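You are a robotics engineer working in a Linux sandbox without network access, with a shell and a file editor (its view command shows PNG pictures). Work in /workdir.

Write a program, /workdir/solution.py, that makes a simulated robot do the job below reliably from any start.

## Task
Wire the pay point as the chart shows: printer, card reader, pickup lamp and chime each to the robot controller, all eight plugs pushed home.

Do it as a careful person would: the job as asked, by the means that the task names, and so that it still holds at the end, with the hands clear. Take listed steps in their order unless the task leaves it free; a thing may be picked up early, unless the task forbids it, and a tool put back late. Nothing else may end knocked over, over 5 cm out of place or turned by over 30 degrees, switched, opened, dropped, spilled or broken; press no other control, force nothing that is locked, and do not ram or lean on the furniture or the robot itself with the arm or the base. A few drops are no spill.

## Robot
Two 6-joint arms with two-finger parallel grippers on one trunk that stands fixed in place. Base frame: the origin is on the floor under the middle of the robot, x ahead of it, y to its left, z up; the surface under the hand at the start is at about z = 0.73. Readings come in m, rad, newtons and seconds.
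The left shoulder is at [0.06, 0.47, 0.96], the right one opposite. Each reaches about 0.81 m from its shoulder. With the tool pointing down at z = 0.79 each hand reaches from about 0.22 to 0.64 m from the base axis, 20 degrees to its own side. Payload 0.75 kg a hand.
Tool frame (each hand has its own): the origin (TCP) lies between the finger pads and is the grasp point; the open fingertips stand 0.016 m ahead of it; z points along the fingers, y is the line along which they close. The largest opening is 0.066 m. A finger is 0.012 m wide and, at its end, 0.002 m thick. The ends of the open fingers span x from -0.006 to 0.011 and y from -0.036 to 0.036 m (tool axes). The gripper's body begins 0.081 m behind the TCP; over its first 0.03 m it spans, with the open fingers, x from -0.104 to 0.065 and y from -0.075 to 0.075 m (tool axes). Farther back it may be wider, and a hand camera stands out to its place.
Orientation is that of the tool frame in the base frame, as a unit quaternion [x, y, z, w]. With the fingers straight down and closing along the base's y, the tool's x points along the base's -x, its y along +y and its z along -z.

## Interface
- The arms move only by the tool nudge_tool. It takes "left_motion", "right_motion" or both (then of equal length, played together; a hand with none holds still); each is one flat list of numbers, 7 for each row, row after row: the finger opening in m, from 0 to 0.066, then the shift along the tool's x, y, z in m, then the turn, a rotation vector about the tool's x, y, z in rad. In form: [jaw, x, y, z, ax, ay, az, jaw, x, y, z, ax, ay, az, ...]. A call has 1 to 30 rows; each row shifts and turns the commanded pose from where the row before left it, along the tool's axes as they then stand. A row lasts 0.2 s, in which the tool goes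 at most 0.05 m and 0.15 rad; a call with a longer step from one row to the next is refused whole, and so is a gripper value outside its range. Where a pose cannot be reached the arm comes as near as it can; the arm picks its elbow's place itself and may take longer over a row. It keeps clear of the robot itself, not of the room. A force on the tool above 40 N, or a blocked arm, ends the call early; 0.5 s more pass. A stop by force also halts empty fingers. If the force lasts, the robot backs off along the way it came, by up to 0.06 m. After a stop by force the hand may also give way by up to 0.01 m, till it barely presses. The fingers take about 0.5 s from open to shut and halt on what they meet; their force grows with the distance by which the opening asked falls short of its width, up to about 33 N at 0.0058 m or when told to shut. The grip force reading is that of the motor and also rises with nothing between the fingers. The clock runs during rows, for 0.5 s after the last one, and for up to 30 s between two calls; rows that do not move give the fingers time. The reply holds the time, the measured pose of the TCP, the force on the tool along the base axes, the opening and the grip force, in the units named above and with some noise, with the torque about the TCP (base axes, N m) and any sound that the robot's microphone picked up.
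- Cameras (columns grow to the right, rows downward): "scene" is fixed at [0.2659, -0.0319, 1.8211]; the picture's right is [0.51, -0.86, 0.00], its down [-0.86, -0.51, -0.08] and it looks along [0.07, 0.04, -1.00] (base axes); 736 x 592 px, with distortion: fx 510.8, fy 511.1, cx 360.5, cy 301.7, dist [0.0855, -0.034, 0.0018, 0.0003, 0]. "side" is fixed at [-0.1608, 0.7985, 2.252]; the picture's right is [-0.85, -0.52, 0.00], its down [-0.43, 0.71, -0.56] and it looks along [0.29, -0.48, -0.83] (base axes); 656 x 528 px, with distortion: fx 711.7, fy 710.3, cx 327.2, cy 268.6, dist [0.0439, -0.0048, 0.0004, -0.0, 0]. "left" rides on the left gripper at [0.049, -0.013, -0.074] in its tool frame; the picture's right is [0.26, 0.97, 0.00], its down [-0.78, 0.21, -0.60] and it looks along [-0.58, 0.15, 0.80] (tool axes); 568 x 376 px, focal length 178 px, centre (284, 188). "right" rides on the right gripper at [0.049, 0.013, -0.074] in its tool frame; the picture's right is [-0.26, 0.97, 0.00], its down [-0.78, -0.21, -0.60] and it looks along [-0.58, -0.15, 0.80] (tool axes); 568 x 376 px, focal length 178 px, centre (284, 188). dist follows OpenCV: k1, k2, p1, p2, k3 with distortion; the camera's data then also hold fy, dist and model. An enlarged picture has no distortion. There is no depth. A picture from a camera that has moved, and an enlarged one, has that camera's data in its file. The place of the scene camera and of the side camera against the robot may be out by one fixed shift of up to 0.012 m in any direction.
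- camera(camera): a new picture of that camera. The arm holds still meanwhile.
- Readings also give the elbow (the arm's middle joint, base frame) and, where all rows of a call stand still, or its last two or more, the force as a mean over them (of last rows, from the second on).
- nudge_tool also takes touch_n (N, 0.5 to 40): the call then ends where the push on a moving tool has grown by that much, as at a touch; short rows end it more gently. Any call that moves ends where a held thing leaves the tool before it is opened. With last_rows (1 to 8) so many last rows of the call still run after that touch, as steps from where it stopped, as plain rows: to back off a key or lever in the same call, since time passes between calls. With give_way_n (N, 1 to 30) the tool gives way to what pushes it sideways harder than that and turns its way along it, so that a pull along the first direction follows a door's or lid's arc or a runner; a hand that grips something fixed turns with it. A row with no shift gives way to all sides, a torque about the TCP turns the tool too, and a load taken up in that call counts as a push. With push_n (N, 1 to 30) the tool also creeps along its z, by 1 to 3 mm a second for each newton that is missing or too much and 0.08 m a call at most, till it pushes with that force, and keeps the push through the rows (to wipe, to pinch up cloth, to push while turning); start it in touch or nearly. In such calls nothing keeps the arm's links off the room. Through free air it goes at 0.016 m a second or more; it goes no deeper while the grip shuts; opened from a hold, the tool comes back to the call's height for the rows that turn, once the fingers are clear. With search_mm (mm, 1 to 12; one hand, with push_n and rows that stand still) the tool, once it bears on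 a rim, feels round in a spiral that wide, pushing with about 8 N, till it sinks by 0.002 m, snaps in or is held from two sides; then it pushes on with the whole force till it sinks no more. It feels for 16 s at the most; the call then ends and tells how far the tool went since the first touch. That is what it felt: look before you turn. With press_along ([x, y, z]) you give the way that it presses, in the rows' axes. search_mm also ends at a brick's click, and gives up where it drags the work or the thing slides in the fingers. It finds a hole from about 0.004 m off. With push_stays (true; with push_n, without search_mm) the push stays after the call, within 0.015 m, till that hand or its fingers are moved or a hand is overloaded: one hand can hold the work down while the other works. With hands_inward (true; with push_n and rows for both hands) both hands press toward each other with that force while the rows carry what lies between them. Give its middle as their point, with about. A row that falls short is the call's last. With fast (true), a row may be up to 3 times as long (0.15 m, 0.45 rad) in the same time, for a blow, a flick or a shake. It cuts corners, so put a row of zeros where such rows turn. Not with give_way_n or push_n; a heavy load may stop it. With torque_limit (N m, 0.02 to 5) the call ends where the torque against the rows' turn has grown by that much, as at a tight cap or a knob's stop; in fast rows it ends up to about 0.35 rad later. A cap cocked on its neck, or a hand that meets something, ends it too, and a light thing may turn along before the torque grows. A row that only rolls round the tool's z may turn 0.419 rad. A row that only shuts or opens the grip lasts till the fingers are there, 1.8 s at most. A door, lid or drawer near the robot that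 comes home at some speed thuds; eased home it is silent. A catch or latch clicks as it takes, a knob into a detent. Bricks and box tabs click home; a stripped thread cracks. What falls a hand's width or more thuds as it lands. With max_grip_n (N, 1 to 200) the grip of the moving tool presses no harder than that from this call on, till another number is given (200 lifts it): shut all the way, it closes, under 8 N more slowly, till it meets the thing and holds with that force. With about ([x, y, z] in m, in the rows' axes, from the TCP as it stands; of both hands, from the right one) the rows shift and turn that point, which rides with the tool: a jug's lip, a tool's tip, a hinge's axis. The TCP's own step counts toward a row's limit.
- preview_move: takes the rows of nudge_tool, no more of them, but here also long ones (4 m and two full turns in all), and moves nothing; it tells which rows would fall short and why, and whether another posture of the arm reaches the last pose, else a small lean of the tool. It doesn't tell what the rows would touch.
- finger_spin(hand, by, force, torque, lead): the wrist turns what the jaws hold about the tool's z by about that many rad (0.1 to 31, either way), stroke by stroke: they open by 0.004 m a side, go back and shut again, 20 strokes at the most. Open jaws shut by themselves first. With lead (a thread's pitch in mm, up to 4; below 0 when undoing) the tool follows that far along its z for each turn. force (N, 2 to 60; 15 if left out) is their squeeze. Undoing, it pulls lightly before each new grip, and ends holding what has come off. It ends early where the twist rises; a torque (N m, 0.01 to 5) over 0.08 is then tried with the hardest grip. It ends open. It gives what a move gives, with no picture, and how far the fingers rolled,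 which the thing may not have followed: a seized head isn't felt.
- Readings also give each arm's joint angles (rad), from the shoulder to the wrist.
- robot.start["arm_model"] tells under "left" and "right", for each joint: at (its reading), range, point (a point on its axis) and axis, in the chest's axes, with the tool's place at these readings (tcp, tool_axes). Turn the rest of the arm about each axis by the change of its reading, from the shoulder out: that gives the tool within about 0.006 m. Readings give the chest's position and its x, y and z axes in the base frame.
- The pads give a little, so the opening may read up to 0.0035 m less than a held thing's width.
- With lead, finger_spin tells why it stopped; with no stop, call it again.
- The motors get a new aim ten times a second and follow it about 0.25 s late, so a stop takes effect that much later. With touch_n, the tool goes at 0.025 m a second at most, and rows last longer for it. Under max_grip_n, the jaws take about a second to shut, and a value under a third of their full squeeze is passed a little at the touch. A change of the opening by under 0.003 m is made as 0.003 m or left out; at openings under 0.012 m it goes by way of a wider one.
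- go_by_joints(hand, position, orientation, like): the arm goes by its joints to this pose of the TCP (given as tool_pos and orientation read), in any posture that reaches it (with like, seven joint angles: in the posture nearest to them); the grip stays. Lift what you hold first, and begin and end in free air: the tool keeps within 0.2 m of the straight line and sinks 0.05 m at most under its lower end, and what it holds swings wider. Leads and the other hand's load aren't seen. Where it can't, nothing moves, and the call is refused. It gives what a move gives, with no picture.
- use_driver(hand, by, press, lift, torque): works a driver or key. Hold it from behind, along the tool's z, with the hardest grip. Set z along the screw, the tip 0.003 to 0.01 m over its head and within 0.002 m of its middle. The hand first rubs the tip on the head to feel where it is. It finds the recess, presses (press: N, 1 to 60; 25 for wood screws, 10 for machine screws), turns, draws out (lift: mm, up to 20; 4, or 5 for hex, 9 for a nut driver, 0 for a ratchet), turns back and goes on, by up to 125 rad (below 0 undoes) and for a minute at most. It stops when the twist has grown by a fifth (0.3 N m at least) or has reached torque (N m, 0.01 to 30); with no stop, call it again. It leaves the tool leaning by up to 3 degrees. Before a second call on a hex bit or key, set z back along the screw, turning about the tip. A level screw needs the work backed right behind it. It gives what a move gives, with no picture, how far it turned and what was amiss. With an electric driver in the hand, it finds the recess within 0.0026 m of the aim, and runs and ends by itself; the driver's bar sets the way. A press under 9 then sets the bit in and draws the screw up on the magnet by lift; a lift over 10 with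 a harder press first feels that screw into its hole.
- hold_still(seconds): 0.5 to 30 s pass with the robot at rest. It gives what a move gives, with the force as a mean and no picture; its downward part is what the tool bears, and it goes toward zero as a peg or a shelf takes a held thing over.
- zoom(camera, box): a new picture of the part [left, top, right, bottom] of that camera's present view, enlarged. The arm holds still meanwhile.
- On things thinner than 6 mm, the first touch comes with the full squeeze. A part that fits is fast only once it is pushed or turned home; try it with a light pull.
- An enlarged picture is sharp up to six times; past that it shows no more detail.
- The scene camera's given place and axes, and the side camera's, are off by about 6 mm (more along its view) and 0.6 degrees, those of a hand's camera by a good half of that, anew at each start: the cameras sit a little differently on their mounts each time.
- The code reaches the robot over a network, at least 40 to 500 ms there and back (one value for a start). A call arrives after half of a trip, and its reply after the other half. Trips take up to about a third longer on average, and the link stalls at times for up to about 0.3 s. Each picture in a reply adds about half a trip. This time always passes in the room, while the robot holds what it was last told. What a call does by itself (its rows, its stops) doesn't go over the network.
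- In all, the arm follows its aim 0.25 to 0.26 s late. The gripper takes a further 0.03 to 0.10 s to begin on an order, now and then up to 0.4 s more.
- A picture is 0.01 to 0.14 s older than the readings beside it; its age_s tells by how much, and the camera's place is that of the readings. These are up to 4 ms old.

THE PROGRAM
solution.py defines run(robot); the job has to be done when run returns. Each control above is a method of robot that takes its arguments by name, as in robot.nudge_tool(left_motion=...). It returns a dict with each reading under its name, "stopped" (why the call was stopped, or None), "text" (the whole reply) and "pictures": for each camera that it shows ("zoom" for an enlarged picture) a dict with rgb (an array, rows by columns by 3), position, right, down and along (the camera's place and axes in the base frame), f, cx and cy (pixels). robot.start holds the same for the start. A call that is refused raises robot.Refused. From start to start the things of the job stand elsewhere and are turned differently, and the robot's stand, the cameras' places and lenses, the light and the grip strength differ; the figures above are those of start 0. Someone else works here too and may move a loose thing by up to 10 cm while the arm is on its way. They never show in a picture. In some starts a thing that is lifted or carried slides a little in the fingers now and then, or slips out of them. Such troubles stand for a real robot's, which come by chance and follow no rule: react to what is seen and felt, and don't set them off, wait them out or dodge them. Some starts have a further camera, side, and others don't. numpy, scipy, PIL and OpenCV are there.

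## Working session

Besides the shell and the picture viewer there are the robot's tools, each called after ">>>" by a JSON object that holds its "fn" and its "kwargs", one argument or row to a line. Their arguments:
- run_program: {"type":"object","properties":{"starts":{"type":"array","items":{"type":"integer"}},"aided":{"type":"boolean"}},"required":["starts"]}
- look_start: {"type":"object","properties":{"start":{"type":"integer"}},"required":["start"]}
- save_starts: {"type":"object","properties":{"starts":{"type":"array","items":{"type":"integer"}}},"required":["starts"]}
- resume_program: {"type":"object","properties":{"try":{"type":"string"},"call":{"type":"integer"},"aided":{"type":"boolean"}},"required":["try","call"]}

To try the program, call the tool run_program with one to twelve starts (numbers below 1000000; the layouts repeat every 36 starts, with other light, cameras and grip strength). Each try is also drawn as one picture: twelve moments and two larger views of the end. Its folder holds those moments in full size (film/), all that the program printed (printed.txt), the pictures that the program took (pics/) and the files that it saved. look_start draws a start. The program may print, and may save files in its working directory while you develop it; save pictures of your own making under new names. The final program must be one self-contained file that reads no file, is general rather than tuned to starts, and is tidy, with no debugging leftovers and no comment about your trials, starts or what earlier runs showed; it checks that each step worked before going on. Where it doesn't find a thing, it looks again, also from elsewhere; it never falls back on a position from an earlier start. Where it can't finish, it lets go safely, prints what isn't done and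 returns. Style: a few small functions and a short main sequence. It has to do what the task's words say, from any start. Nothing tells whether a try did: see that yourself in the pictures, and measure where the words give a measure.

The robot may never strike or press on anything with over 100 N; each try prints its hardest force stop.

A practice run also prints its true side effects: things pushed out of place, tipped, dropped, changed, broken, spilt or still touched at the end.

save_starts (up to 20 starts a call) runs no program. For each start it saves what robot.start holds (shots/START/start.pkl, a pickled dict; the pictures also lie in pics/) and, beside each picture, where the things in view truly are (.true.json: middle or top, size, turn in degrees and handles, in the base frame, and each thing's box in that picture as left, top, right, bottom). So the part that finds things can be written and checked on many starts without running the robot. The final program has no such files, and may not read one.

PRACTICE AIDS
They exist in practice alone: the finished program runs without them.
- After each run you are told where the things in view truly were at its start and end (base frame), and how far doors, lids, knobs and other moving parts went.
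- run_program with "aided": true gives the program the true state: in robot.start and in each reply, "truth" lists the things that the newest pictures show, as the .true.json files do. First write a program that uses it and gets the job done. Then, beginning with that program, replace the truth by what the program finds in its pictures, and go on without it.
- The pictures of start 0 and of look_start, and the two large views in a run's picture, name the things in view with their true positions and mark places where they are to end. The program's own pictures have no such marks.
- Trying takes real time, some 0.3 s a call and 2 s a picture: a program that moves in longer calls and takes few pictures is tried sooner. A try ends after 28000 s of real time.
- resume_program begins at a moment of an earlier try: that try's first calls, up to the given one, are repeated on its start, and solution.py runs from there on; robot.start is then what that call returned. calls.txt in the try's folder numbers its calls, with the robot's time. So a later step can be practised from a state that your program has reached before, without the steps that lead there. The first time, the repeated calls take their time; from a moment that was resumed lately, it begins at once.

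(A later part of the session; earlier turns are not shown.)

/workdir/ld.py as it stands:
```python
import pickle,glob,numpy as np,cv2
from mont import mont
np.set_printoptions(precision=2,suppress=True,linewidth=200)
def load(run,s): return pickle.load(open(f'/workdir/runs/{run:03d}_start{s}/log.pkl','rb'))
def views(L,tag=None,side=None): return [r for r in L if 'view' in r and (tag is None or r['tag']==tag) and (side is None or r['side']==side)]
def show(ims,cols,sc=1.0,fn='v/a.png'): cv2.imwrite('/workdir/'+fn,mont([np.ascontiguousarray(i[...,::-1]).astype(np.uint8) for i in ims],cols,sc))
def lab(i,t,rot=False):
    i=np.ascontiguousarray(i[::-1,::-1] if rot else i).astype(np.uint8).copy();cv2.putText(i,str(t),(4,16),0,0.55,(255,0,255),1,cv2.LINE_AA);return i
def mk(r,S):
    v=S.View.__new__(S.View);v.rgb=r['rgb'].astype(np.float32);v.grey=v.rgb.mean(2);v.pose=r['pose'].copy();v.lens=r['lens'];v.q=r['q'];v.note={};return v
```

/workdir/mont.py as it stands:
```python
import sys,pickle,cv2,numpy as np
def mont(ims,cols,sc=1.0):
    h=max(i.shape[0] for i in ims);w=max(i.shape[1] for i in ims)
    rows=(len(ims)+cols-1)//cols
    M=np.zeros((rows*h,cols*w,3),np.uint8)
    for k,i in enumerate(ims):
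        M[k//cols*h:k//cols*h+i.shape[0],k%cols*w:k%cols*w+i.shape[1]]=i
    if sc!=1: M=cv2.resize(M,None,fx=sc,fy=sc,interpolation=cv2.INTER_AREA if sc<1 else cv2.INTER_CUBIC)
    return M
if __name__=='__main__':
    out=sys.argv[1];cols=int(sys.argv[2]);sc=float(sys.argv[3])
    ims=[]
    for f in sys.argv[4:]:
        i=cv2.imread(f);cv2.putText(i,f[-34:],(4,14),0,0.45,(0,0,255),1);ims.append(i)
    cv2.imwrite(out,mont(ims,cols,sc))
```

```bash
cd /workdir && cut -c1-330 runs/007_start0/log.txt | sed 's/  */ /g' | head -120
```

```text
left fingers False [0. 0. 0. 0. 0. 0.] [0.76 0.21 1.91 0. 1.03 0.76]
 locate left 4 (31, 0.1) [ 8.03 -17.06 -4.86] [ 0.67 -1.71 4.16] 0.6s
 locate left 6 (41, 0.1) [-1.74 1.42 1. ] [-0.08 0.2 0.06] 0.2s
right fingers True [0.49 3.3 5.78 0. 0. 0. ] [0.59 0.06 2.11 0. 0.99 0.59]
 locate right 11 (34, 0.1) [ 1.87 -8.27 -5.4 ] [ 0.47 -0.27 0.06] 0.6s
 locate right 13 (46, 0.13) [ 0.87 0.37 -2.3 ] [-0.25 -0.18 0.17] 0.2s
===== blue printer NET search
found [(np.float64(0.9), array([-36.73, 41.67, 6.66])), (np.float64(0.87), array([-76.1 , 199.23, 6.71]))]
 locate left 19 (22, 0.16) [ 0.76 0.56 -0.26] [-0.11 -0. -0.08] 0.1s
lying [ 3.59 1.08 -4.6 53.78 -7.77 20.74] 0.8715596330275229
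 locate left 25 (10, 0.15) [-0.02 -0.11 -0.09] [ 0.01 0.01 -0.01] 0.1s
lying [ 0.83 0.18 -0.53 8.1 -6.34 -1.4 ] 0.8796296296296297
down 4 low 6.4 n 27 tcp [-87.07 197.68 24.04] F [-0.9 2.9 1.1] T [0.05 0.06 0.01] w 0.036 0.0 lag [-5.64 10.96 -9.27 -7.7 -9.95 11.78] ["left joints allow a turn about the tool's z of: [4.363, -1.571]"]
down 2 low 0.5 n 28 tcp [-90.99 195.66 18.18] F [-0.1 -0.5 0.6] T [-0.01 -0.02 -0.02] w 0.036 0.1 lag [ 3.51 6.08 6.22 -3.4 -0.98 2.58] ["left joints allow a turn about the tool's z of: [4.363, -1.571]"]
down 0 low 0.1 n 29 tcp [-89.76 196.52 17.71] F [-2.7 2.4 1.7] T [-0.02 0.02 -0.03] w 0.036 0.0 lag [ -8.68 6.52 -6.3 -10.53 0.73 4.5 ] ["left joints allow a turn about the tool's z of: [4.363, -1.571]"]
down -2 low -0.2 n 30 tcp [-88.41 196.52 17.48] F [-6.5 2.7 13.5] T [-0.17 0.1 -0.07] w 0.0352 0.1 lag [ -8.73 9.76 13.99 -12.93 -11.36 17.17] ["left joints allow a turn about the tool's z of: [4.363, -1.571]"]
shut n 31 tcp [-87.85 195.66 17.69] F [-2.4 0.5 10.4] T [0.01 0.11 0. ] w 0.0138 33.2 lag [-8.87 10.76 11.63 -8.17 -3.26 13.55] ["left joints allow a turn about the tool's z of: [4.363, -1.571]"]
held [-9.39 1.94 21.2 ]
lifted n 33 tcp [-111.17 195.22 63.76] F [ 2.1 -2.1 -2.1] T [-0.04 -0.03 0.02] w 0.0138 32.9 lag [ 2.81 -31.28 12.05 5.32 0.58 -11.63] ["left joints allow a turn about the tool's z of: [4.363, -1.571]"]
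 locate left 42 False [ 0. -0. 0.] [-0. -0. -0.] 0.0s
gap 0.02 [-32.3 -1.65 0.79 5.39 -5.17 -8.51]
 locate left 50 False [-0. -0. 0.] [-0. 0. -0.] 0.0s
gap 0.008 [-22.72 -2.65 -1.18 2.12 1.29 -7.6 ]
 locate left 58 False [0. 0. 0.] [-0. -0. -0.] 0.0s
gap 0.002 [-16.78 -2.43 0.1 6.16 1.45 -11.3 ]
before n 59 tcp [-33.41 321.46 54.25] F [ 2.6 -1.3 -1. ] T [ 0.04 -0.02 0.03] w 0.0138 33.0 lag [ 1.85 -22.35 10.79 -3.44 -11.43 10.07] ["left joints allow a turn about the tool's z of: [3.84, -2.269]"]
search n 60 tcp [-28.01 321.46 56.98] F [-8.6 -1.4 -6.1] T [-0.11 0.22 -0.06] w 0.0138 33.1 lag [ 18.93 -32.41 54.07 -96.36 -54.31 138.57] ["left joints allow a turn about the tool's z of: [3.665, -2.269]", 'the left tool went since the first touch: [0.0004, 0.0046, -0.0027]']
[-11.93 -2.9 2.29 5.13 33.88 -39.36]
 locate left 61 (9, 0.13) [ 0.04 -0.87 -0.36] [ 0.01 -0.01 0.03] 0.1s
[{'name': 'blue plug', 'centre': [0.493, -0.005, 0.737], 'size': [0.015, 0.014, 0.053], 'yaw': -125.0, 'tilt': 90, 'foot_top_z': [0.73, 0.744]}, {'name': 'blue plug', 'centre': [0.513, 0.271, 0.776], 'size': [0.015, 0.014, 0.053], 'yaw': -92.0, 'tilt': 88, 'foot_top_z': [0.768, 0.784]}]
back4 n 64 tcp [-27.52 321.79 56.36] F [-5.5 -3.8 -7.7] T [-0.03 0.31 -0.03] w 0.0138 33.0 lag [ 22.14 -40.62 71.79 -102.19 -64.16 143. ] ["left joints allow a turn about the tool's z of: [3.665, -2.269]"]
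back8 n 65 tcp [-27.8 322.81 56.14] F [-0.1 -3.5 -3.4] T [ 0.01 0.16 -0.01] w 0.0138 32.7 lag [ 25.73 -45.76 78.81 -94.97 -59.09 145.09] ["left joints allow a turn about the tool's z of: [3.665, -2.269]"]
open n 66 tcp [-19.96 330.83 63.61] F [ 1.8 -0.5 -1.4] T [ 0.01 0.02 -0.01] w 0.0298 0.0 lag [ 47.59 -30.96 76.32 -88.71 -46.19 145.16] ["left joints allow a turn about the tool's z of: [3.665, -2.269]"]
===== blue controller NET plain
found [(np.float64(0.95), array([-40.78, 38.42, 6.7 ])), (np.float64(0.85), array([-22.72, 335.56, 6.65]))]
 locate left 74 (24, 0.16) [-0.14 -0.38 -0.27] [-0.01 -0.15 0. ] 0.1s
lying [ 5.29 3.01 -4.25 48.76 0.28 14.26] 0.6090909090909091
 locate left 78 (13, 0.08) [ 0.04 0.27 -0.16] [ 0.01 -0.01 -0.02] 0.1s
lying [ 1.05 -0.11 -0.45 -18.05 -11.88 -11.71] 0.6788990825688074
down 4 low 4.8 n 80 tcp [-48.74 48.18 22.19] F [-2.4 2.1 1.1] T [0.04 0. 0.03] w 0.0358 0.1 lag [ -8.68 0.8 4.6 9.03 -16.56 -17.83] ["left joints allow a turn about the tool's z of: [3.491, -2.443]"]
down 2 low 3.4 n 81 tcp [-48.72 47.6 20.75] F [ 1.8 -3.4 -1.6] T [0.06 0.03 0.01] w 0.0358 0.0 lag [ -5.71 -26.04 19.08 -3.8 -0.45 7.8 ] ["left joints allow a turn about the tool's z of: [3.491, -2.443]"]
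down 0 low -1.1 n 82 tcp [-51.87 49.13 16.31] F [1.4 0.9 2.2] T [-0.04 0.01 -0.03] w 0.0358 0.0 lag [ 6.72 4.73 12.43 -0.92 3.75 11.79] ["left joints allow a turn about the tool's z of: [3.491, -2.443]"]
down -2 low -1.5 n 83 tcp [-51.77 49.3 15.95] F [-4.3 4.3 10.6] T [ 0.18 -0.04 0.14] w 0.0359 0.3 lag [-8.99 9.09 10.18 -3.86 -9.48 10.05] ["left joints allow a turn about the tool's z of: [3.491, -2.443]"]
shut n 84 tcp [-46.86 52.13 16.06] F [-3.2 2.9 6.7] T [0.11 0.02 0.02] w 0.0139 32.8 lag [ 0.44 7. 13.13 -5.63 -5. 16.22] ["left joints allow a turn about the tool's z of: [3.491, -2.443]"]
held [-7.62 -4.75 22.56]
lifted n 86 tcp [-71. 51.51 62.04] F [ 2.1 -2. -2.2] T [-0.03 -0.07 -0.08] w 0.0139 32.9 lag [ 2.86 -29. 14.57 -14.54 -6.98 14.17] ["left joints allow a turn about the tool's z of: [3.665, -2.443]"]
 locate left 96 (19, 0.15) [ 0.43 0.62 -0.15] [-0.02 0.03 0.02] 0.1s
gap 0.02 [-32.31 0.58 -1.38 2.1 -1.26 0.52]
 locate left 104 (20, 0.16) [-0.07 0.06 0.21] [ 0.02 -0.02 -0.01] 0.1s
gap 0.008 [-24.64 -3.97 -0.9 -9.79 3.8 -3.98]
 locate left 112 (19, 0.15) [ 0.12 0.07 -0.02] [ 0.01 -0. 0. ] 0.1s
gap 0.002 [-20.15 -3.35 -2.8 -1.48 7.77 -12.16]
before n 113 tcp [-39.22 75.51 49.45] F [ 0.4 -0.7 0. ] T [ 0.09 -0.02 -0.02] w 0.0138 33.5 lag [ 1.9 8.28 1.87 -0.17 1.28 11.52] ["left joints allow a turn about the tool's z of: [4.363, -1.745]"]
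push 3 n 114 tcp [-40.44 74.36 47.78] F [-3. 3.7 1.2] T [-0.05 -0.03 -0.03] w 0.0138 32.8 lag [-3.5 11.33 -8.17 -3.82 3.19 3.74] ["left joints allow a turn about the tool's z of: [4.189, -1.745]"]
 [-21.46 -4.51 -4.59 -3.95 14.16 -10.9 ]
push 6 n 115 tcp [-38.64 72. 48.17] F [-1.5 3.2 0.4] T [0. 0.02 0.01] w 0.0138 33.3 lag [-6.9 9.58 -3.32 -5.88 1.25 5.09] ["left joints allow a turn about the tool's z of: [4.189, -1.745]"]
 [-19.67 -6.94 -4.21 -5.46 14.37 -13.81]
push 10 n 116 tcp [-34.76 72.56 48.26] F [-2.6 3.4 1.4] T [-0.01 0.01 0.01] w 0.0138 33.0 lag [-6.24 12.37 -9.01 -4.19 3.24 1.21] ["left joints allow a turn about the tool's z of: [4.189, -1.745]"]
 [-15.78 -6.37 -4.12 -6.32 14.43 -12.22]
push 14 n 117 tcp [-32.37 71.51 47.54] F [-3.7 4.1 1.8] T [-0.03 0. 0. ] w 0.0138 32.8 lag [ -9.44 12.01 -11.14 -1.97 2.7 0.39] ["left joints allow a turn about the tool's z of: [4.189, -1.745]"]
 [-13.4 -7.44 -4.84 -3.45 14.57 -15.82]
push 18 n 118 tcp [-32.42 68.78 47.05] F [-8.9 6.7 3.2] T [ 0.02 -0.06 0.1 ] w 0.0138 33.0 lag [-15.6 11.78 -9.27 -12.12 -4. 4.63] ["left joints allow a turn about the tool's z of: [4.189, -1.745]"]
 [-13.58 -10.21 -5.49 -3.01 23.11 -18.33]
push 22 n 119 tcp [-32.52 66.13 45.96] F [-9.4 5.3 2.6] T [ 0.03 -0.01 0.07] w 0.0138 32.7 lag [-22.44 14.16 -17.35 -12.24 -0.66 1.5 ] ["left joints allow a turn about the tool's z of: [4.189, -1.745]"]
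 [-13.72 -12.99 -6.63 -3.27 25.78 -24.88]
push 26 n 120 tcp [-32.35 63.12 43.77] F [-11.2 6.8 2.7] T [0.04 0.03 0.09] w 0.0138 33.3 lag [-28.8 10.08 -14.58 -18.31 -4.19 3.29] ["left joints allow a turn about the tool's z of: [4.189, -1.745]"]
 [-13.65 -16.06 -8.94 -2.23 32.36 -29.2 ]
push 30 n 121 tcp [-32.2 60.42 41.97] F [-14.4 7.2 2.9] T [0.01 0. 0.16] w 0.0138 32.8 lag [-35.47 6.19 -11. -22.69 -10.95 2.87] ["left joints allow a turn about the tool's z of: [4.189, -1.745]"]
 [-13.58 -18.77 -10.86 0.18 38.35 -31.16]
 locate left 122 (13, 0.17) [ 0.23 0.13 -0.03] [-0.01 0.01 0.03] 0.1s
[{'name': 'blue plug', 'centre': [0.513, 0.01, 0.764], 'size': [0.015, 0.014, 0.053], 'yaw': -93.0, 'tilt': 89, 'foot_top_z': [0.756, 0.771]}, {'name': 'blue plug', 'centre': [0.51, 0.281, 0.738], 'size': [0.015, 0.014, 0.053], 'yaw': -68.0, 'tilt': 86, 'foot_top_z': [0.729, 0.747]}]
back4 n 125 tcp [-32.34 59.61 39.66] F [-3.7 -3.2 2.4] T [0.08 0.06 0.05] w 0.0138 33.2 lag [-31.05 -6.2 4.97 -23.55 -3.33 17.21] ["left joints allow a turn about the tool's z of: [4.189, -1.745]"]
back8 n 126 tcp [-32.46 66.18 32.05] F [ 0.8 -4. -1.8] T [0.04 0.01 0. ] w 0.0138 33.0 lag [-22.76 -18.58 2.1 -9.62 1.11 10.46] ["left joints allow a turn about the tool's z of: [4.189, -1.745]"]
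open n 127 tcp [-23.09 75.18 33.3 ] F [ 3. -4.4 -1.5] T [0.04 0.01 0.02] w 0.0298 0.1 lag [ -4.77 -14.48 -6.08 6.11 6.87 3.97] ["left joints allow a turn about the tool's z of: [4.189, -1.745]"]
===== green chime IN plain
found [(np.float64(0.93), array([-41.43, -76.2 , 6.31])), (np.float64(0.92), array([ -17.97, -237.89, 6.02]))]
 locate right 135 (18, 0.21) [ 1.68 -2.42 0.4 ] [ 0.32 -0.15 -0.11] 0.1s
lying [ -0.64 0.59 -2.23 -10.37 -43.95 11.84] 0.7289719626168224
 locate right 140 False [ 0. -0. 0.] [-0. 0. -0.] 0.0s
lying [ 0.3 0.41 -0.47 0.14 -24.04 7.48] 0.8490566037735849
down 4 low 5.3 n 142 tcp [ -32.25 -239.16 22.94] F [-1.3 -0.6 0.7] T [ 0.01 0.04 -0.02] w 0.036 0.1 lag [-6.96 5.41 -2.92 2.87 -7.18 -4.45] ["right joints allow a turn about the tool's z of: [2.443, -3.491]"]
down 2 low 0.9 n 143 tcp [ -34.58 -238.56 18.55] F [-0.4 -0.2 0.7] T [ 0. -0.01 -0.01] w 0.036 0.0 lag [ 8.25 2.99 12.6 -7.01 -0.36 7.97] ["right joints allow a turn about the tool's z of: [2.443, -3.665]"]
down 0 low -2.3 n 144 tcp [ -36.95 -240.8 15.3 ] F [ 0.2 -0.4 1.4] T [0. 0.13 0.04] w 0.036 0.1 lag [ 6.72 2.61 12.06 1.13 -2.52 1.39] ["right joints allow a turn about the tool's z of: [2.443, -3.665]"]
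down -2 low -1.6 n 145 tcp [ -35.13 -239.93 16.02] F [-0.1 -0.2 1.3] T [-0.02 0.03 0. ] w 0.036 0.0 lag [ -9.57 3.06 12.65 11.23 -12.01 -12.43] ["right joints allow a turn about the tool's z of: [2.443, -3.665]"]
shut n 146 tcp [ -35.63 -240.13 15.22] F [-2.3 0.5 3.4] T [0.04 0.01 0.06] w 0.0105 32.6 lag [ -9.51 1.75 12.03 10.37 -11.92 -13.75] ["right joints allow a turn about the tool's z of: [2.443, -3.665]"]
held [-11.82 0.48 17.53]
lifted n 148 tcp [ -55.81 -240.13 66.14] F [ 2.3 1.2 -1.6] T [ 0.02 -0.04 -0.05] w 0.0105 32.8 lag [ 9.53 -21.23 13.54 -2.05 -0.28 0.73] ["right joints allow a turn about the tool's z of: [2.443, -3.491]"]
 locate right 157 False [0. 0. 0.] [-0. -0. -0.] 0.0s
gap 0.02 [-34.57 -0.84 -0.24 2.74 -2. 5.35]
 locate right 165 False [ 0. 0. -0.] [-0. 0. -0.] 0.0s
gap 0.008 [-21.13 -0.67 1.83 -2.34 -0.11 0.52]
 locate right 173 False [-0. 0. -0.] [ 0. -0. -0.] 0.0s
gap 0.002 [-15.15 0.29 0.78 3.75 -2.36 -0.41]
before n 174 tcp [ -32.71 -316.95 50.56] F [-0.3 0.5 0.2] T [ 0.02 0. -0.04] w 0.0104 33.0 lag [ -7.72 7.86 12.15 -14.84 -4.97 12.3 ] ["right joints allow a turn about the tool's z of: [2.443, -3.491]"]
push 3 n 175 tcp [ -34.83 -318.93 46.24] F [-1.2 -0.1 -0.1] T [ 0.01 -0.04 0.01] w 0.0104 33.0 lag [ -6.89 5.37 0.42 -12.91 -5.83 16.8 ] ["right joints allow a turn about the tool's z of: [2.443, -3.491]"]
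 [-17.44 -1.69 -3.79 -3.19 11.73 4.32]
push 6 n 176 tcp [ -32.12 -320.07 45.94] F [-2.2 -0.6 0. ] T [ 0.04 -0.05 -0.01] w 0.0104 33.4 lag [ -4.15 5.53 -0.59 -17.01 -6.25 23.07] ["right joints allow a turn about the tool's z of: [2.443, -3.491]"]
 [-14.75 -2.83 -4.12 -3.24 13.56 4.3 ]
push 10 n 177 tcp [ -31.22 -319.85 44.6 ] F [-6.4 -0.3 2.4] T [ 0.01 0.03 -0.01] w 0.0104 33.4 lag [-8.03 6.87 -7.52 -7.6 -9.23 8.84] ["right joints allow a turn about the tool's z of: [2.443, -3.491]"]
 [-13.93 -2.7 -5.57 -6.65 19.93 1.66]
push 14 n 178 tcp [ -31.2 -319.87 41.79] F [-9.1 -0.3 2. ] T [ 0.02 0.01 -0.02] w 0.0104 33.1 lag [ -8.84 5.8 -15.09 -17.85 -11.39 20.66] ["right joints allow a turn about the tool's z of: [2.443, -3.491]"]
 [-14.06 -2.67 -8.59 -7.41 31.92 5.52]
push 18 n 179 tcp [ -30.7 -319.56 40.15] F [-13.1 -1.2 4.3] T [ 0.01 -0.05 -0.04] w 0.0104 33.1 lag [-12.47 6.39 -20.69 -14.81 -18.1 14.64] ["right joints allow a turn about the tool's z of: [2.618, -3.491]"]
 [-13.69 -2.41 -10.4 -11.18 42.17 4.85]
push 22 n 180 tcp [ -30.4 -319.56 37.33] F [-16.5 -1. 4.3] T [ 0.01 0.02 -0.05] w 0.0104 33.6 lag [-14.36 4.87 -28.07 -15.68 -19.64 15.08] ["right joints allow a turn about the tool's z of: [2.618, -3.491]"]
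 [-13.51 -2.42 -13.39 -13.45 52.32 6.43]
push 26 n 181 tcp [ -29.9 -319.55 34.49] F [-18.6 -2.6 4.7] T [ 0.02 -0.01 -0.07] w 0.0107 33.0 lag [-16.83 2.3 -32.81 -14.4 -25.2 13.53] ["right joints allow a turn about the tool's z of: [2.618, -3.491]"]
 [-13.17 -2.44 -16.43 -17.64 64.18 7.7 ]
push 30 n 182 tcp [ -28.6 -319.36 30.86] F [-20.3 -1.6 2.4] T [ 0.01 -0.02 -0.04] w 0.0107 33.2 lag [-18.76 -3.45 -35.46 -13.97 -27.57 8.86] ["right joints allow a turn about the tool's z of: [2.618, -3.491]"]
 [-12. -2.31 -20.23 -19.11 74.37 5.38]
 locate right 183 False [-0. 0. -0.] [-0. 0. -0.] 0.0s
[{'name': 'green plug', 'centre': [0.485, -0.127, 0.736], 'size': [0.012, 0.012, 0.054], 'yaw': -73.0, 'tilt': 90, 'foot_top_z': [0.73, 0.742]}, {'name': 'green plug', 'centre': [0.514, -0.368, 0.753], 'size': [0.012, 0.012, 0.054], 'yaw': -91.0, 'tilt': 99, 'foot_top_z': [0.742, 0.763]}]
back4 n 186 tcp [ -28.5 -319.36 30.46] F [-14.9 -1. 2.3] T [ 0. 0.12 -0.03] w 0.0107 33.4 lag [-15.87 -13.87 -15.92 -24.29 -37.48 23.93] ["right joints allow a turn about the tool's z of: [2.618, -3.491]"]
back8 n 187 tcp [ -28.42 -319.58 29.79] F [-9.1 1.1 0.7] T [-0.05 0.12 -0.01] w 0.0107 33.2 lag [-12.94 -21.7 -6.93 -22.26 -28.18 26.61] ["right joints allow a turn about the tool's z of: [2.618, -3.491]"]
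open n 188 tcp [ -20.01 -320.79 34.84] F [ 0.4 0. -1.5] T [ 0.01 -0.01 -0.03] w 0.0297 0.0 lag [ -5.9 -17.3 -1.82 -7.53 -2.61 11.22] ["right joints allow a turn about the tool's z of: [2.618, -3.491]"]
===== green controller SOUND search
found [(np.float64(0.97), array([-45.69, -72.73, 6.18])), (np.float64(0.92), array([ -17.52, -319.16, 6.07]))]
 locate right 198 (24, 0.2) [-0.99 -0.56 -0.37] [-0.06 0. 0.09] 0.1s
lying [ 2.92 -1.17 -2.85 -14.01 -56.96 -27.08] 0.7289719626168224
 locate right 204 (14, 0.14) [ 0.35 0.12 -0.17] [-0.02 0.03 0.02] 0.1s
```

```bash
cd /workdir && sed 's/  */ /g; s/\["[a-z]* joints allow[^"]*"/[/' runs/007_start0/log.txt | tail -16 | cut -c1-250; echo; sed 's/  */ /g; s/\["[a-z]* joints allow[^"]*"/[/' runs/007_start5/log.txt | grep -E "^(=|search|gap|left|right|back|open|\[\{|down -2|down 0)" | cut -c1-250; python3 - <<'E'
import sys;sys.path.insert(0,'/workdir')
from ld import *
import core as S
L=load(7,5);ims=[]
for r in views(L):
    if r['tag'].startswith(('lifted','pushed','after')) or (r['tag'].startswith('standoff') and 0):
        ims.append(lab(r['rgb'],(r['view'],r['tag']),1))
show(ims,3)
E
```

```text
lifted n 212 tcp [-84.9 -80.24 65.49] F [ 1.8 1.4 -1.4] T [0.04 0.01 0.01] w 0.0104 32.7 lag [ 10.02 -17.53 5.93 -11.6 0.47 10.65] []
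 locate right 221 (23, 0.15) [ 0.62 -0. -0.25] [ 0.07 -0.04 0.03] 0.2s
gap 0.02 [-33.29 1.65 1.16 -0.81 -1.61 13.01]
 locate right 229 (21, 0.19) [ 0.1 -0.2 0.06] [ 0.03 -0.06 -0.03] 0.1s
gap 0.008 [-21.8 0.31 -0.89 2.8 2.41 5.55]
 locate right 237 (20, 0.21) [0.25 0.03 0.08] [ 0. -0.03 0.01] 0.1s
gap 0.002 [-14.68 -2.13 -0.99 -5.58 0.74 -7.28]
before n 238 tcp [-36.59 -80.51 49.3 ] F [ 1.5 1.3 -1.6] T [-0.02 -0.01 0.02] w 0.0104 32.8 lag [ -6.97 -27.52 15.48 -6.25 -0.66 5.15] []
 STOP 239 stopped in row 3 (right hand): it sank and bears again, or is held from two sides; the commanded pose is now the measured one
search n 239 tcp [-19.11 -77.4 51.56] F [-3.7 -1.1 4.3] T [ 0. -0.07 0.03] w 0.0106 33.0 lag [ 0. -8. 0. 0. 0. 0.] [, 'the right tool went since the first touch: [0.0153, 0.0043, -0.0004]', 'heard: snap', 'stopped in row 3 (right hand): it sank and b
[ 2.17 0.77 0.2 -15.83 50.1 -10.55]
 locate right 240 (18, 0.19) [-0.01 -0.16 0.12] [ 0.03 0.11 -0.03] 0.1s
[{'name': 'green plug', 'centre': [0.527, -0.128, 0.772], 'size': [0.012, 0.012, 0.054], 'yaw': -91.0, 'tilt': 90, 'foot_top_z': [0.765, 0.779]}, {'name': 'green plug', 'centre': [0.513, -0.368, 0.736], 'size': [0.012, 0.012, 0.054], 'yaw': -103.0, '
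back4 n 243 tcp [-19.42 -77.45 51.54] F [2.8 1.9 2.4] T [-0.03 -0.07 0.02] w 0.0106 33.1 lag [ 5.04 -12.85 5.25 9.65 8.83 -2.58] []
back8 n 244 tcp [-19.66 -77.66 51.54] F [ 8.7 5.5 -1.8] T [-0.02 -0.09 0.14] w 0.0106 33.5 lag [ 10.75 -17.73 11.99 14.41 16.15 -0.16] []
open n 245 tcp [-19.57 -78.46 51.63] F [0.7 0.4 0.1] T [0.02 0.02 0.02] w 0.0296 0.0 lag [ 11.34 -17.16 11.2 15.51 14.22 -1.98] []

left fingers True [ 3.33 -3.25 -2.13 0. 0. 0. ] [0.76 0.19 1.91 0. 1.03 0.75]
right fingers True [-0.2 1.5 3.08 0. 0. 0. ] [ 0.58 0.04 2.11 -0. 0.98 0.59]
===== blue printer NET search
down 0 low -1.6 n 31 tcp [-111.26 172.09 16.09] F [-0.2 -1. 1.4] T [ 0.06 0.03 -0.02] w 0.0359 0.0 lag [4. 3.37 9.74 3.82 0.44 3.53] []
down -2 low -2.9 n 32 tcp [-110.01 174.48 14.71] F [-2.6 2. 0.9] T [ 0.01 0. -0.06] w 0.0359 0.0 lag [-9.13 3.62 -7.68 7.26 2.15 2.16] []
gap 0.02 [-31.22 -2.57 1.51 -9. -10.44 -0.16]
gap 0.008 [-22.24 4.03 -2.51 11.59 7.04 5.77]
gap 0.002 [-15.98 -1.46 1.17 -4.41 0.51 -1.41]
search n 62 tcp [-25.27 315.28 56.59] F [-14.3 2.9 4.4] T [0.06 0.07 0.17] w 0.0138 30.0 lag [ 4.54 -35.39 66.7 -69.27 -58.17 70.87] [, 'the left tool went since the first touch: [0.0023, -0.0032, -0.0001]']
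[{'name': 'blue plug', 'centre': [0.424, -0.035, 0.737], 'size': [0.015, 0.014, 0.053], 'yaw': -139.0, 'tilt': 90, 'foot_top_z': [0.73, 0.744]}, {'name': 'blue plug', 'centre': [0.514, 0.263, 0.78], 'size': [0.015, 0.014, 0.053], 'yaw': -90.0, 'tilt'
back4 n 66 tcp [-25.45 314.32 55.35] F [-8.1 -0.1 2.1] T [0.05 0.04 0.03] w 0.0138 29.8 lag [ 7.67 -43.49 72.22 -63.88 -44.04 72.18] []
back8 n 67 tcp [-25.69 314.45 54.13] F [-3.9 -1. 0.4] T [0.03 0.03 0.03] w 0.0138 30.4 lag [ 12.13 -51.32 80.31 -63.4 -36.47 79.77] []
open n 68 tcp [-22.71 317.6 54.73] F [ 1.4 -0.8 -0.6] T [ 0.05 -0.01 0. ] w 0.03 0.1 lag [ 17.88 -50.69 77.52 -41.2 -26.64 59.56] []
===== blue controller NET plain
down 0 low -3.0 n 86 tcp [-119.26 21.44 14.44] F [-2.2 2.7 4.2] T [0.13 0. 0.04] w 0.0359 0.4 lag [ 7.7 3.65 9.07 21.99 -10.13 -12.68] []
down -2 low -2.7 n 87 tcp [-115.82 18.82 14.69] F [-2.2 2.9 1.6] T [0.08 0. 0. ] w 0.0359 0.0 lag [ -4.35 -0.12 -0.69 -14.65 -4.74 11.1 ] []
gap 0.02 [-32.75 -0.97 -2.02 6.67 1.93 -6.22]
gap 0.008 [-21.75 -1.83 0.89 -0.97 -0.81 -2.72]
gap 0.002 [-13.7 1.79 0.87 4.55 2.35 7.11]
[{'name': 'blue plug', 'centre': [0.521, 0.027, 0.771], 'size': [0.015, 0.014, 0.053], 'yaw': -88.0, 'tilt': 91, 'foot_top_z': [0.764, 0.779]}, {'name': 'blue plug', 'centre': [0.509, 0.27, 0.738], 'size': [0.015, 0.014, 0.053], 'yaw': -71.0, 'tilt':
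back4 n 128 tcp [-19.49 77.17 49.09] F [-16.6 10.5 10. ] T [0.11 0.08 0.27] w 0.014 29.8 lag [-26.97 8.05 -9.47 -12.04 -37.78 -4.14] []
back8 n 129 tcp [-19.51 77.18 48.79] F [-12.3 5.7 10.6] T [0.06 0.02 0.24] w 0.0138 30.3 lag [-22.26 2.57 -2.69 -6.87 -28.16 -4.59] []
open n 130 tcp [-12.98 78.67 49.52] F [-2.6 0.2 2. ] T [-0.02 -0.03 0.01] w 0.0297 0.1 lag [-10.19 4.05 -6.3 -5.17 -2.88 -1.34] []
===== green chime IN plain
down 0 low -1.6 n 153 tcp [ -53.42 -220.58 16.05] F [ 0.3 -0.2 0.3] T [-0.03 0.02 0. ] w 0.0359 0.1 lag [-8.61 2.78 10.05 11.63 -1.59 -6.5 ] []
down -2 low -1.3 n 154 tcp [ -51.51 -219.89 16.36] F [-2.1 -0.5 0.9] T [ 0.01 0.01 -0.02] w 0.0359 0.1 lag [-7.46 -0.34 -0.5 2.35 -1.1 -3.4 ] []
gap 0.02 [-32.89 3.11 0.22 4.81 -4.69 1.92]
gap 0.008 [-21.94 -0.73 -1.05 10.56 7.61 -19.45]
gap 0.002 [-15. 1.33 0.15 -2.02 -4.96 4.71]
[{'name': 'green plug', 'centre': [0.487, -0.105, 0.736], 'size': [0.012, 0.012, 0.054], 'yaw': -74.0, 'tilt': 90, 'foot_top_z': [0.73, 0.742]}, {'name': 'green plug', 'centre': [0.518, -0.363, 0.754], 'size': [0.012, 0.012, 0.054], 'yaw': -85.0, 'ti
back4 n 195 tcp [ -19.34 -314.94 35.56] F [-13.8 -2.4 -0.8] T [-0.01 0.2 -0.05] w 0.0108 30.0 lag [ -3.48 -14.67 -24.99 -4.23 -32.7 -9.03] []
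back8 n 196 tcp [ -18.84 -315.05 34.87] F [-10.3 -2.2 0.2] T [-0.02 0.15 -0.09] w 0.0108 29.7 lag [ -1.55 -24.17 -12.06 -1.01 -27.98 -5.88] []
open n 197 tcp [ -11.63 -311.22 40.05] F [-0.5 0.2 -0.9] T [0. 0.02 0. ] w 0.0297 0.1 lag [ -0.55 -20.51 -3.32 -18.08 -6.55 10.58] []
===== green controller SOUND search
down 0 low -0.9 n 218 tcp [-58.48 -57.61 16.46] F [0. 0.9 0.9] T [-0.01 -0.01 -0.04] w 0.0356 0.1 lag [-6.67 3.57 13.22 -3.83 -1.29 8.47] []
down -2 low -4.1 n 219 tcp [-58.61 -60.41 13.31] F [-0.2 -0.9 2. ] T [ 0.01 -0.01 0. ] w 0.0356 0.0 lag [11.22 2.81 11.56 -0.21 1.08 3.66] []
gap 0.02 [-33.98 1.4 -0.7 0.07 -2.47 -0.32]
gap 0.008 [-20.14 0.85 0.85 -3.12 -5.67 -2.81]
gap 0.002 [-16.93 -1.59 -2.38 -3.23 13.6 3.17]
search n 249 tcp [-24.5 -78.3 48.2] F [-1.1 -1.4 3.9] T [ 0.01 -0.01 0. ] w 0.0105 30.3 lag [ 0. -8. 0. 0. 0. 0.] [, 'the right tool went since the first touch: [0.0096, 0.0004, -0.0017]', 'stopped in row 3 (right hand): it sank and bears again, or i
[{'name': 'green plug', 'centre': [0.523, -0.128, 0.771], 'size': [0.012, 0.012, 0.054], 'yaw': -91.0, 'tilt': 92, 'foot_top_z': [0.764, 0.779]}, {'name': 'green plug', 'centre': [0.513, -0.363, 0.736], 'size': [0.012, 0.012, 0.054], 'yaw': -106.0, '
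back4 n 253 tcp [-24.61 -78.03 48.21] F [1.6 1.4 3.4] T [-0.05 0.08 0.01] w 0.0105 30.5 lag [ 5.02 -15.28 12.08 -0.12 1.96 5.56] []
back8 n 254 tcp [-25.03 -78.53 48.21] F [ 8.7 5.5 -2.9] T [0.01 0.04 0.13] w 0.0105 29.7 lag [ 10.16 -20. 18.16 6.56 8.32 8.25] []
open n 255 tcp [-30.13 -79.89 44.58] F [ 1.7 2. -1.2] T [ 0. -0.02 0.02] w 0.0305 0.0 lag [ 6.07 -19.58 8.5 -4.57 1.93 6.24] []
```

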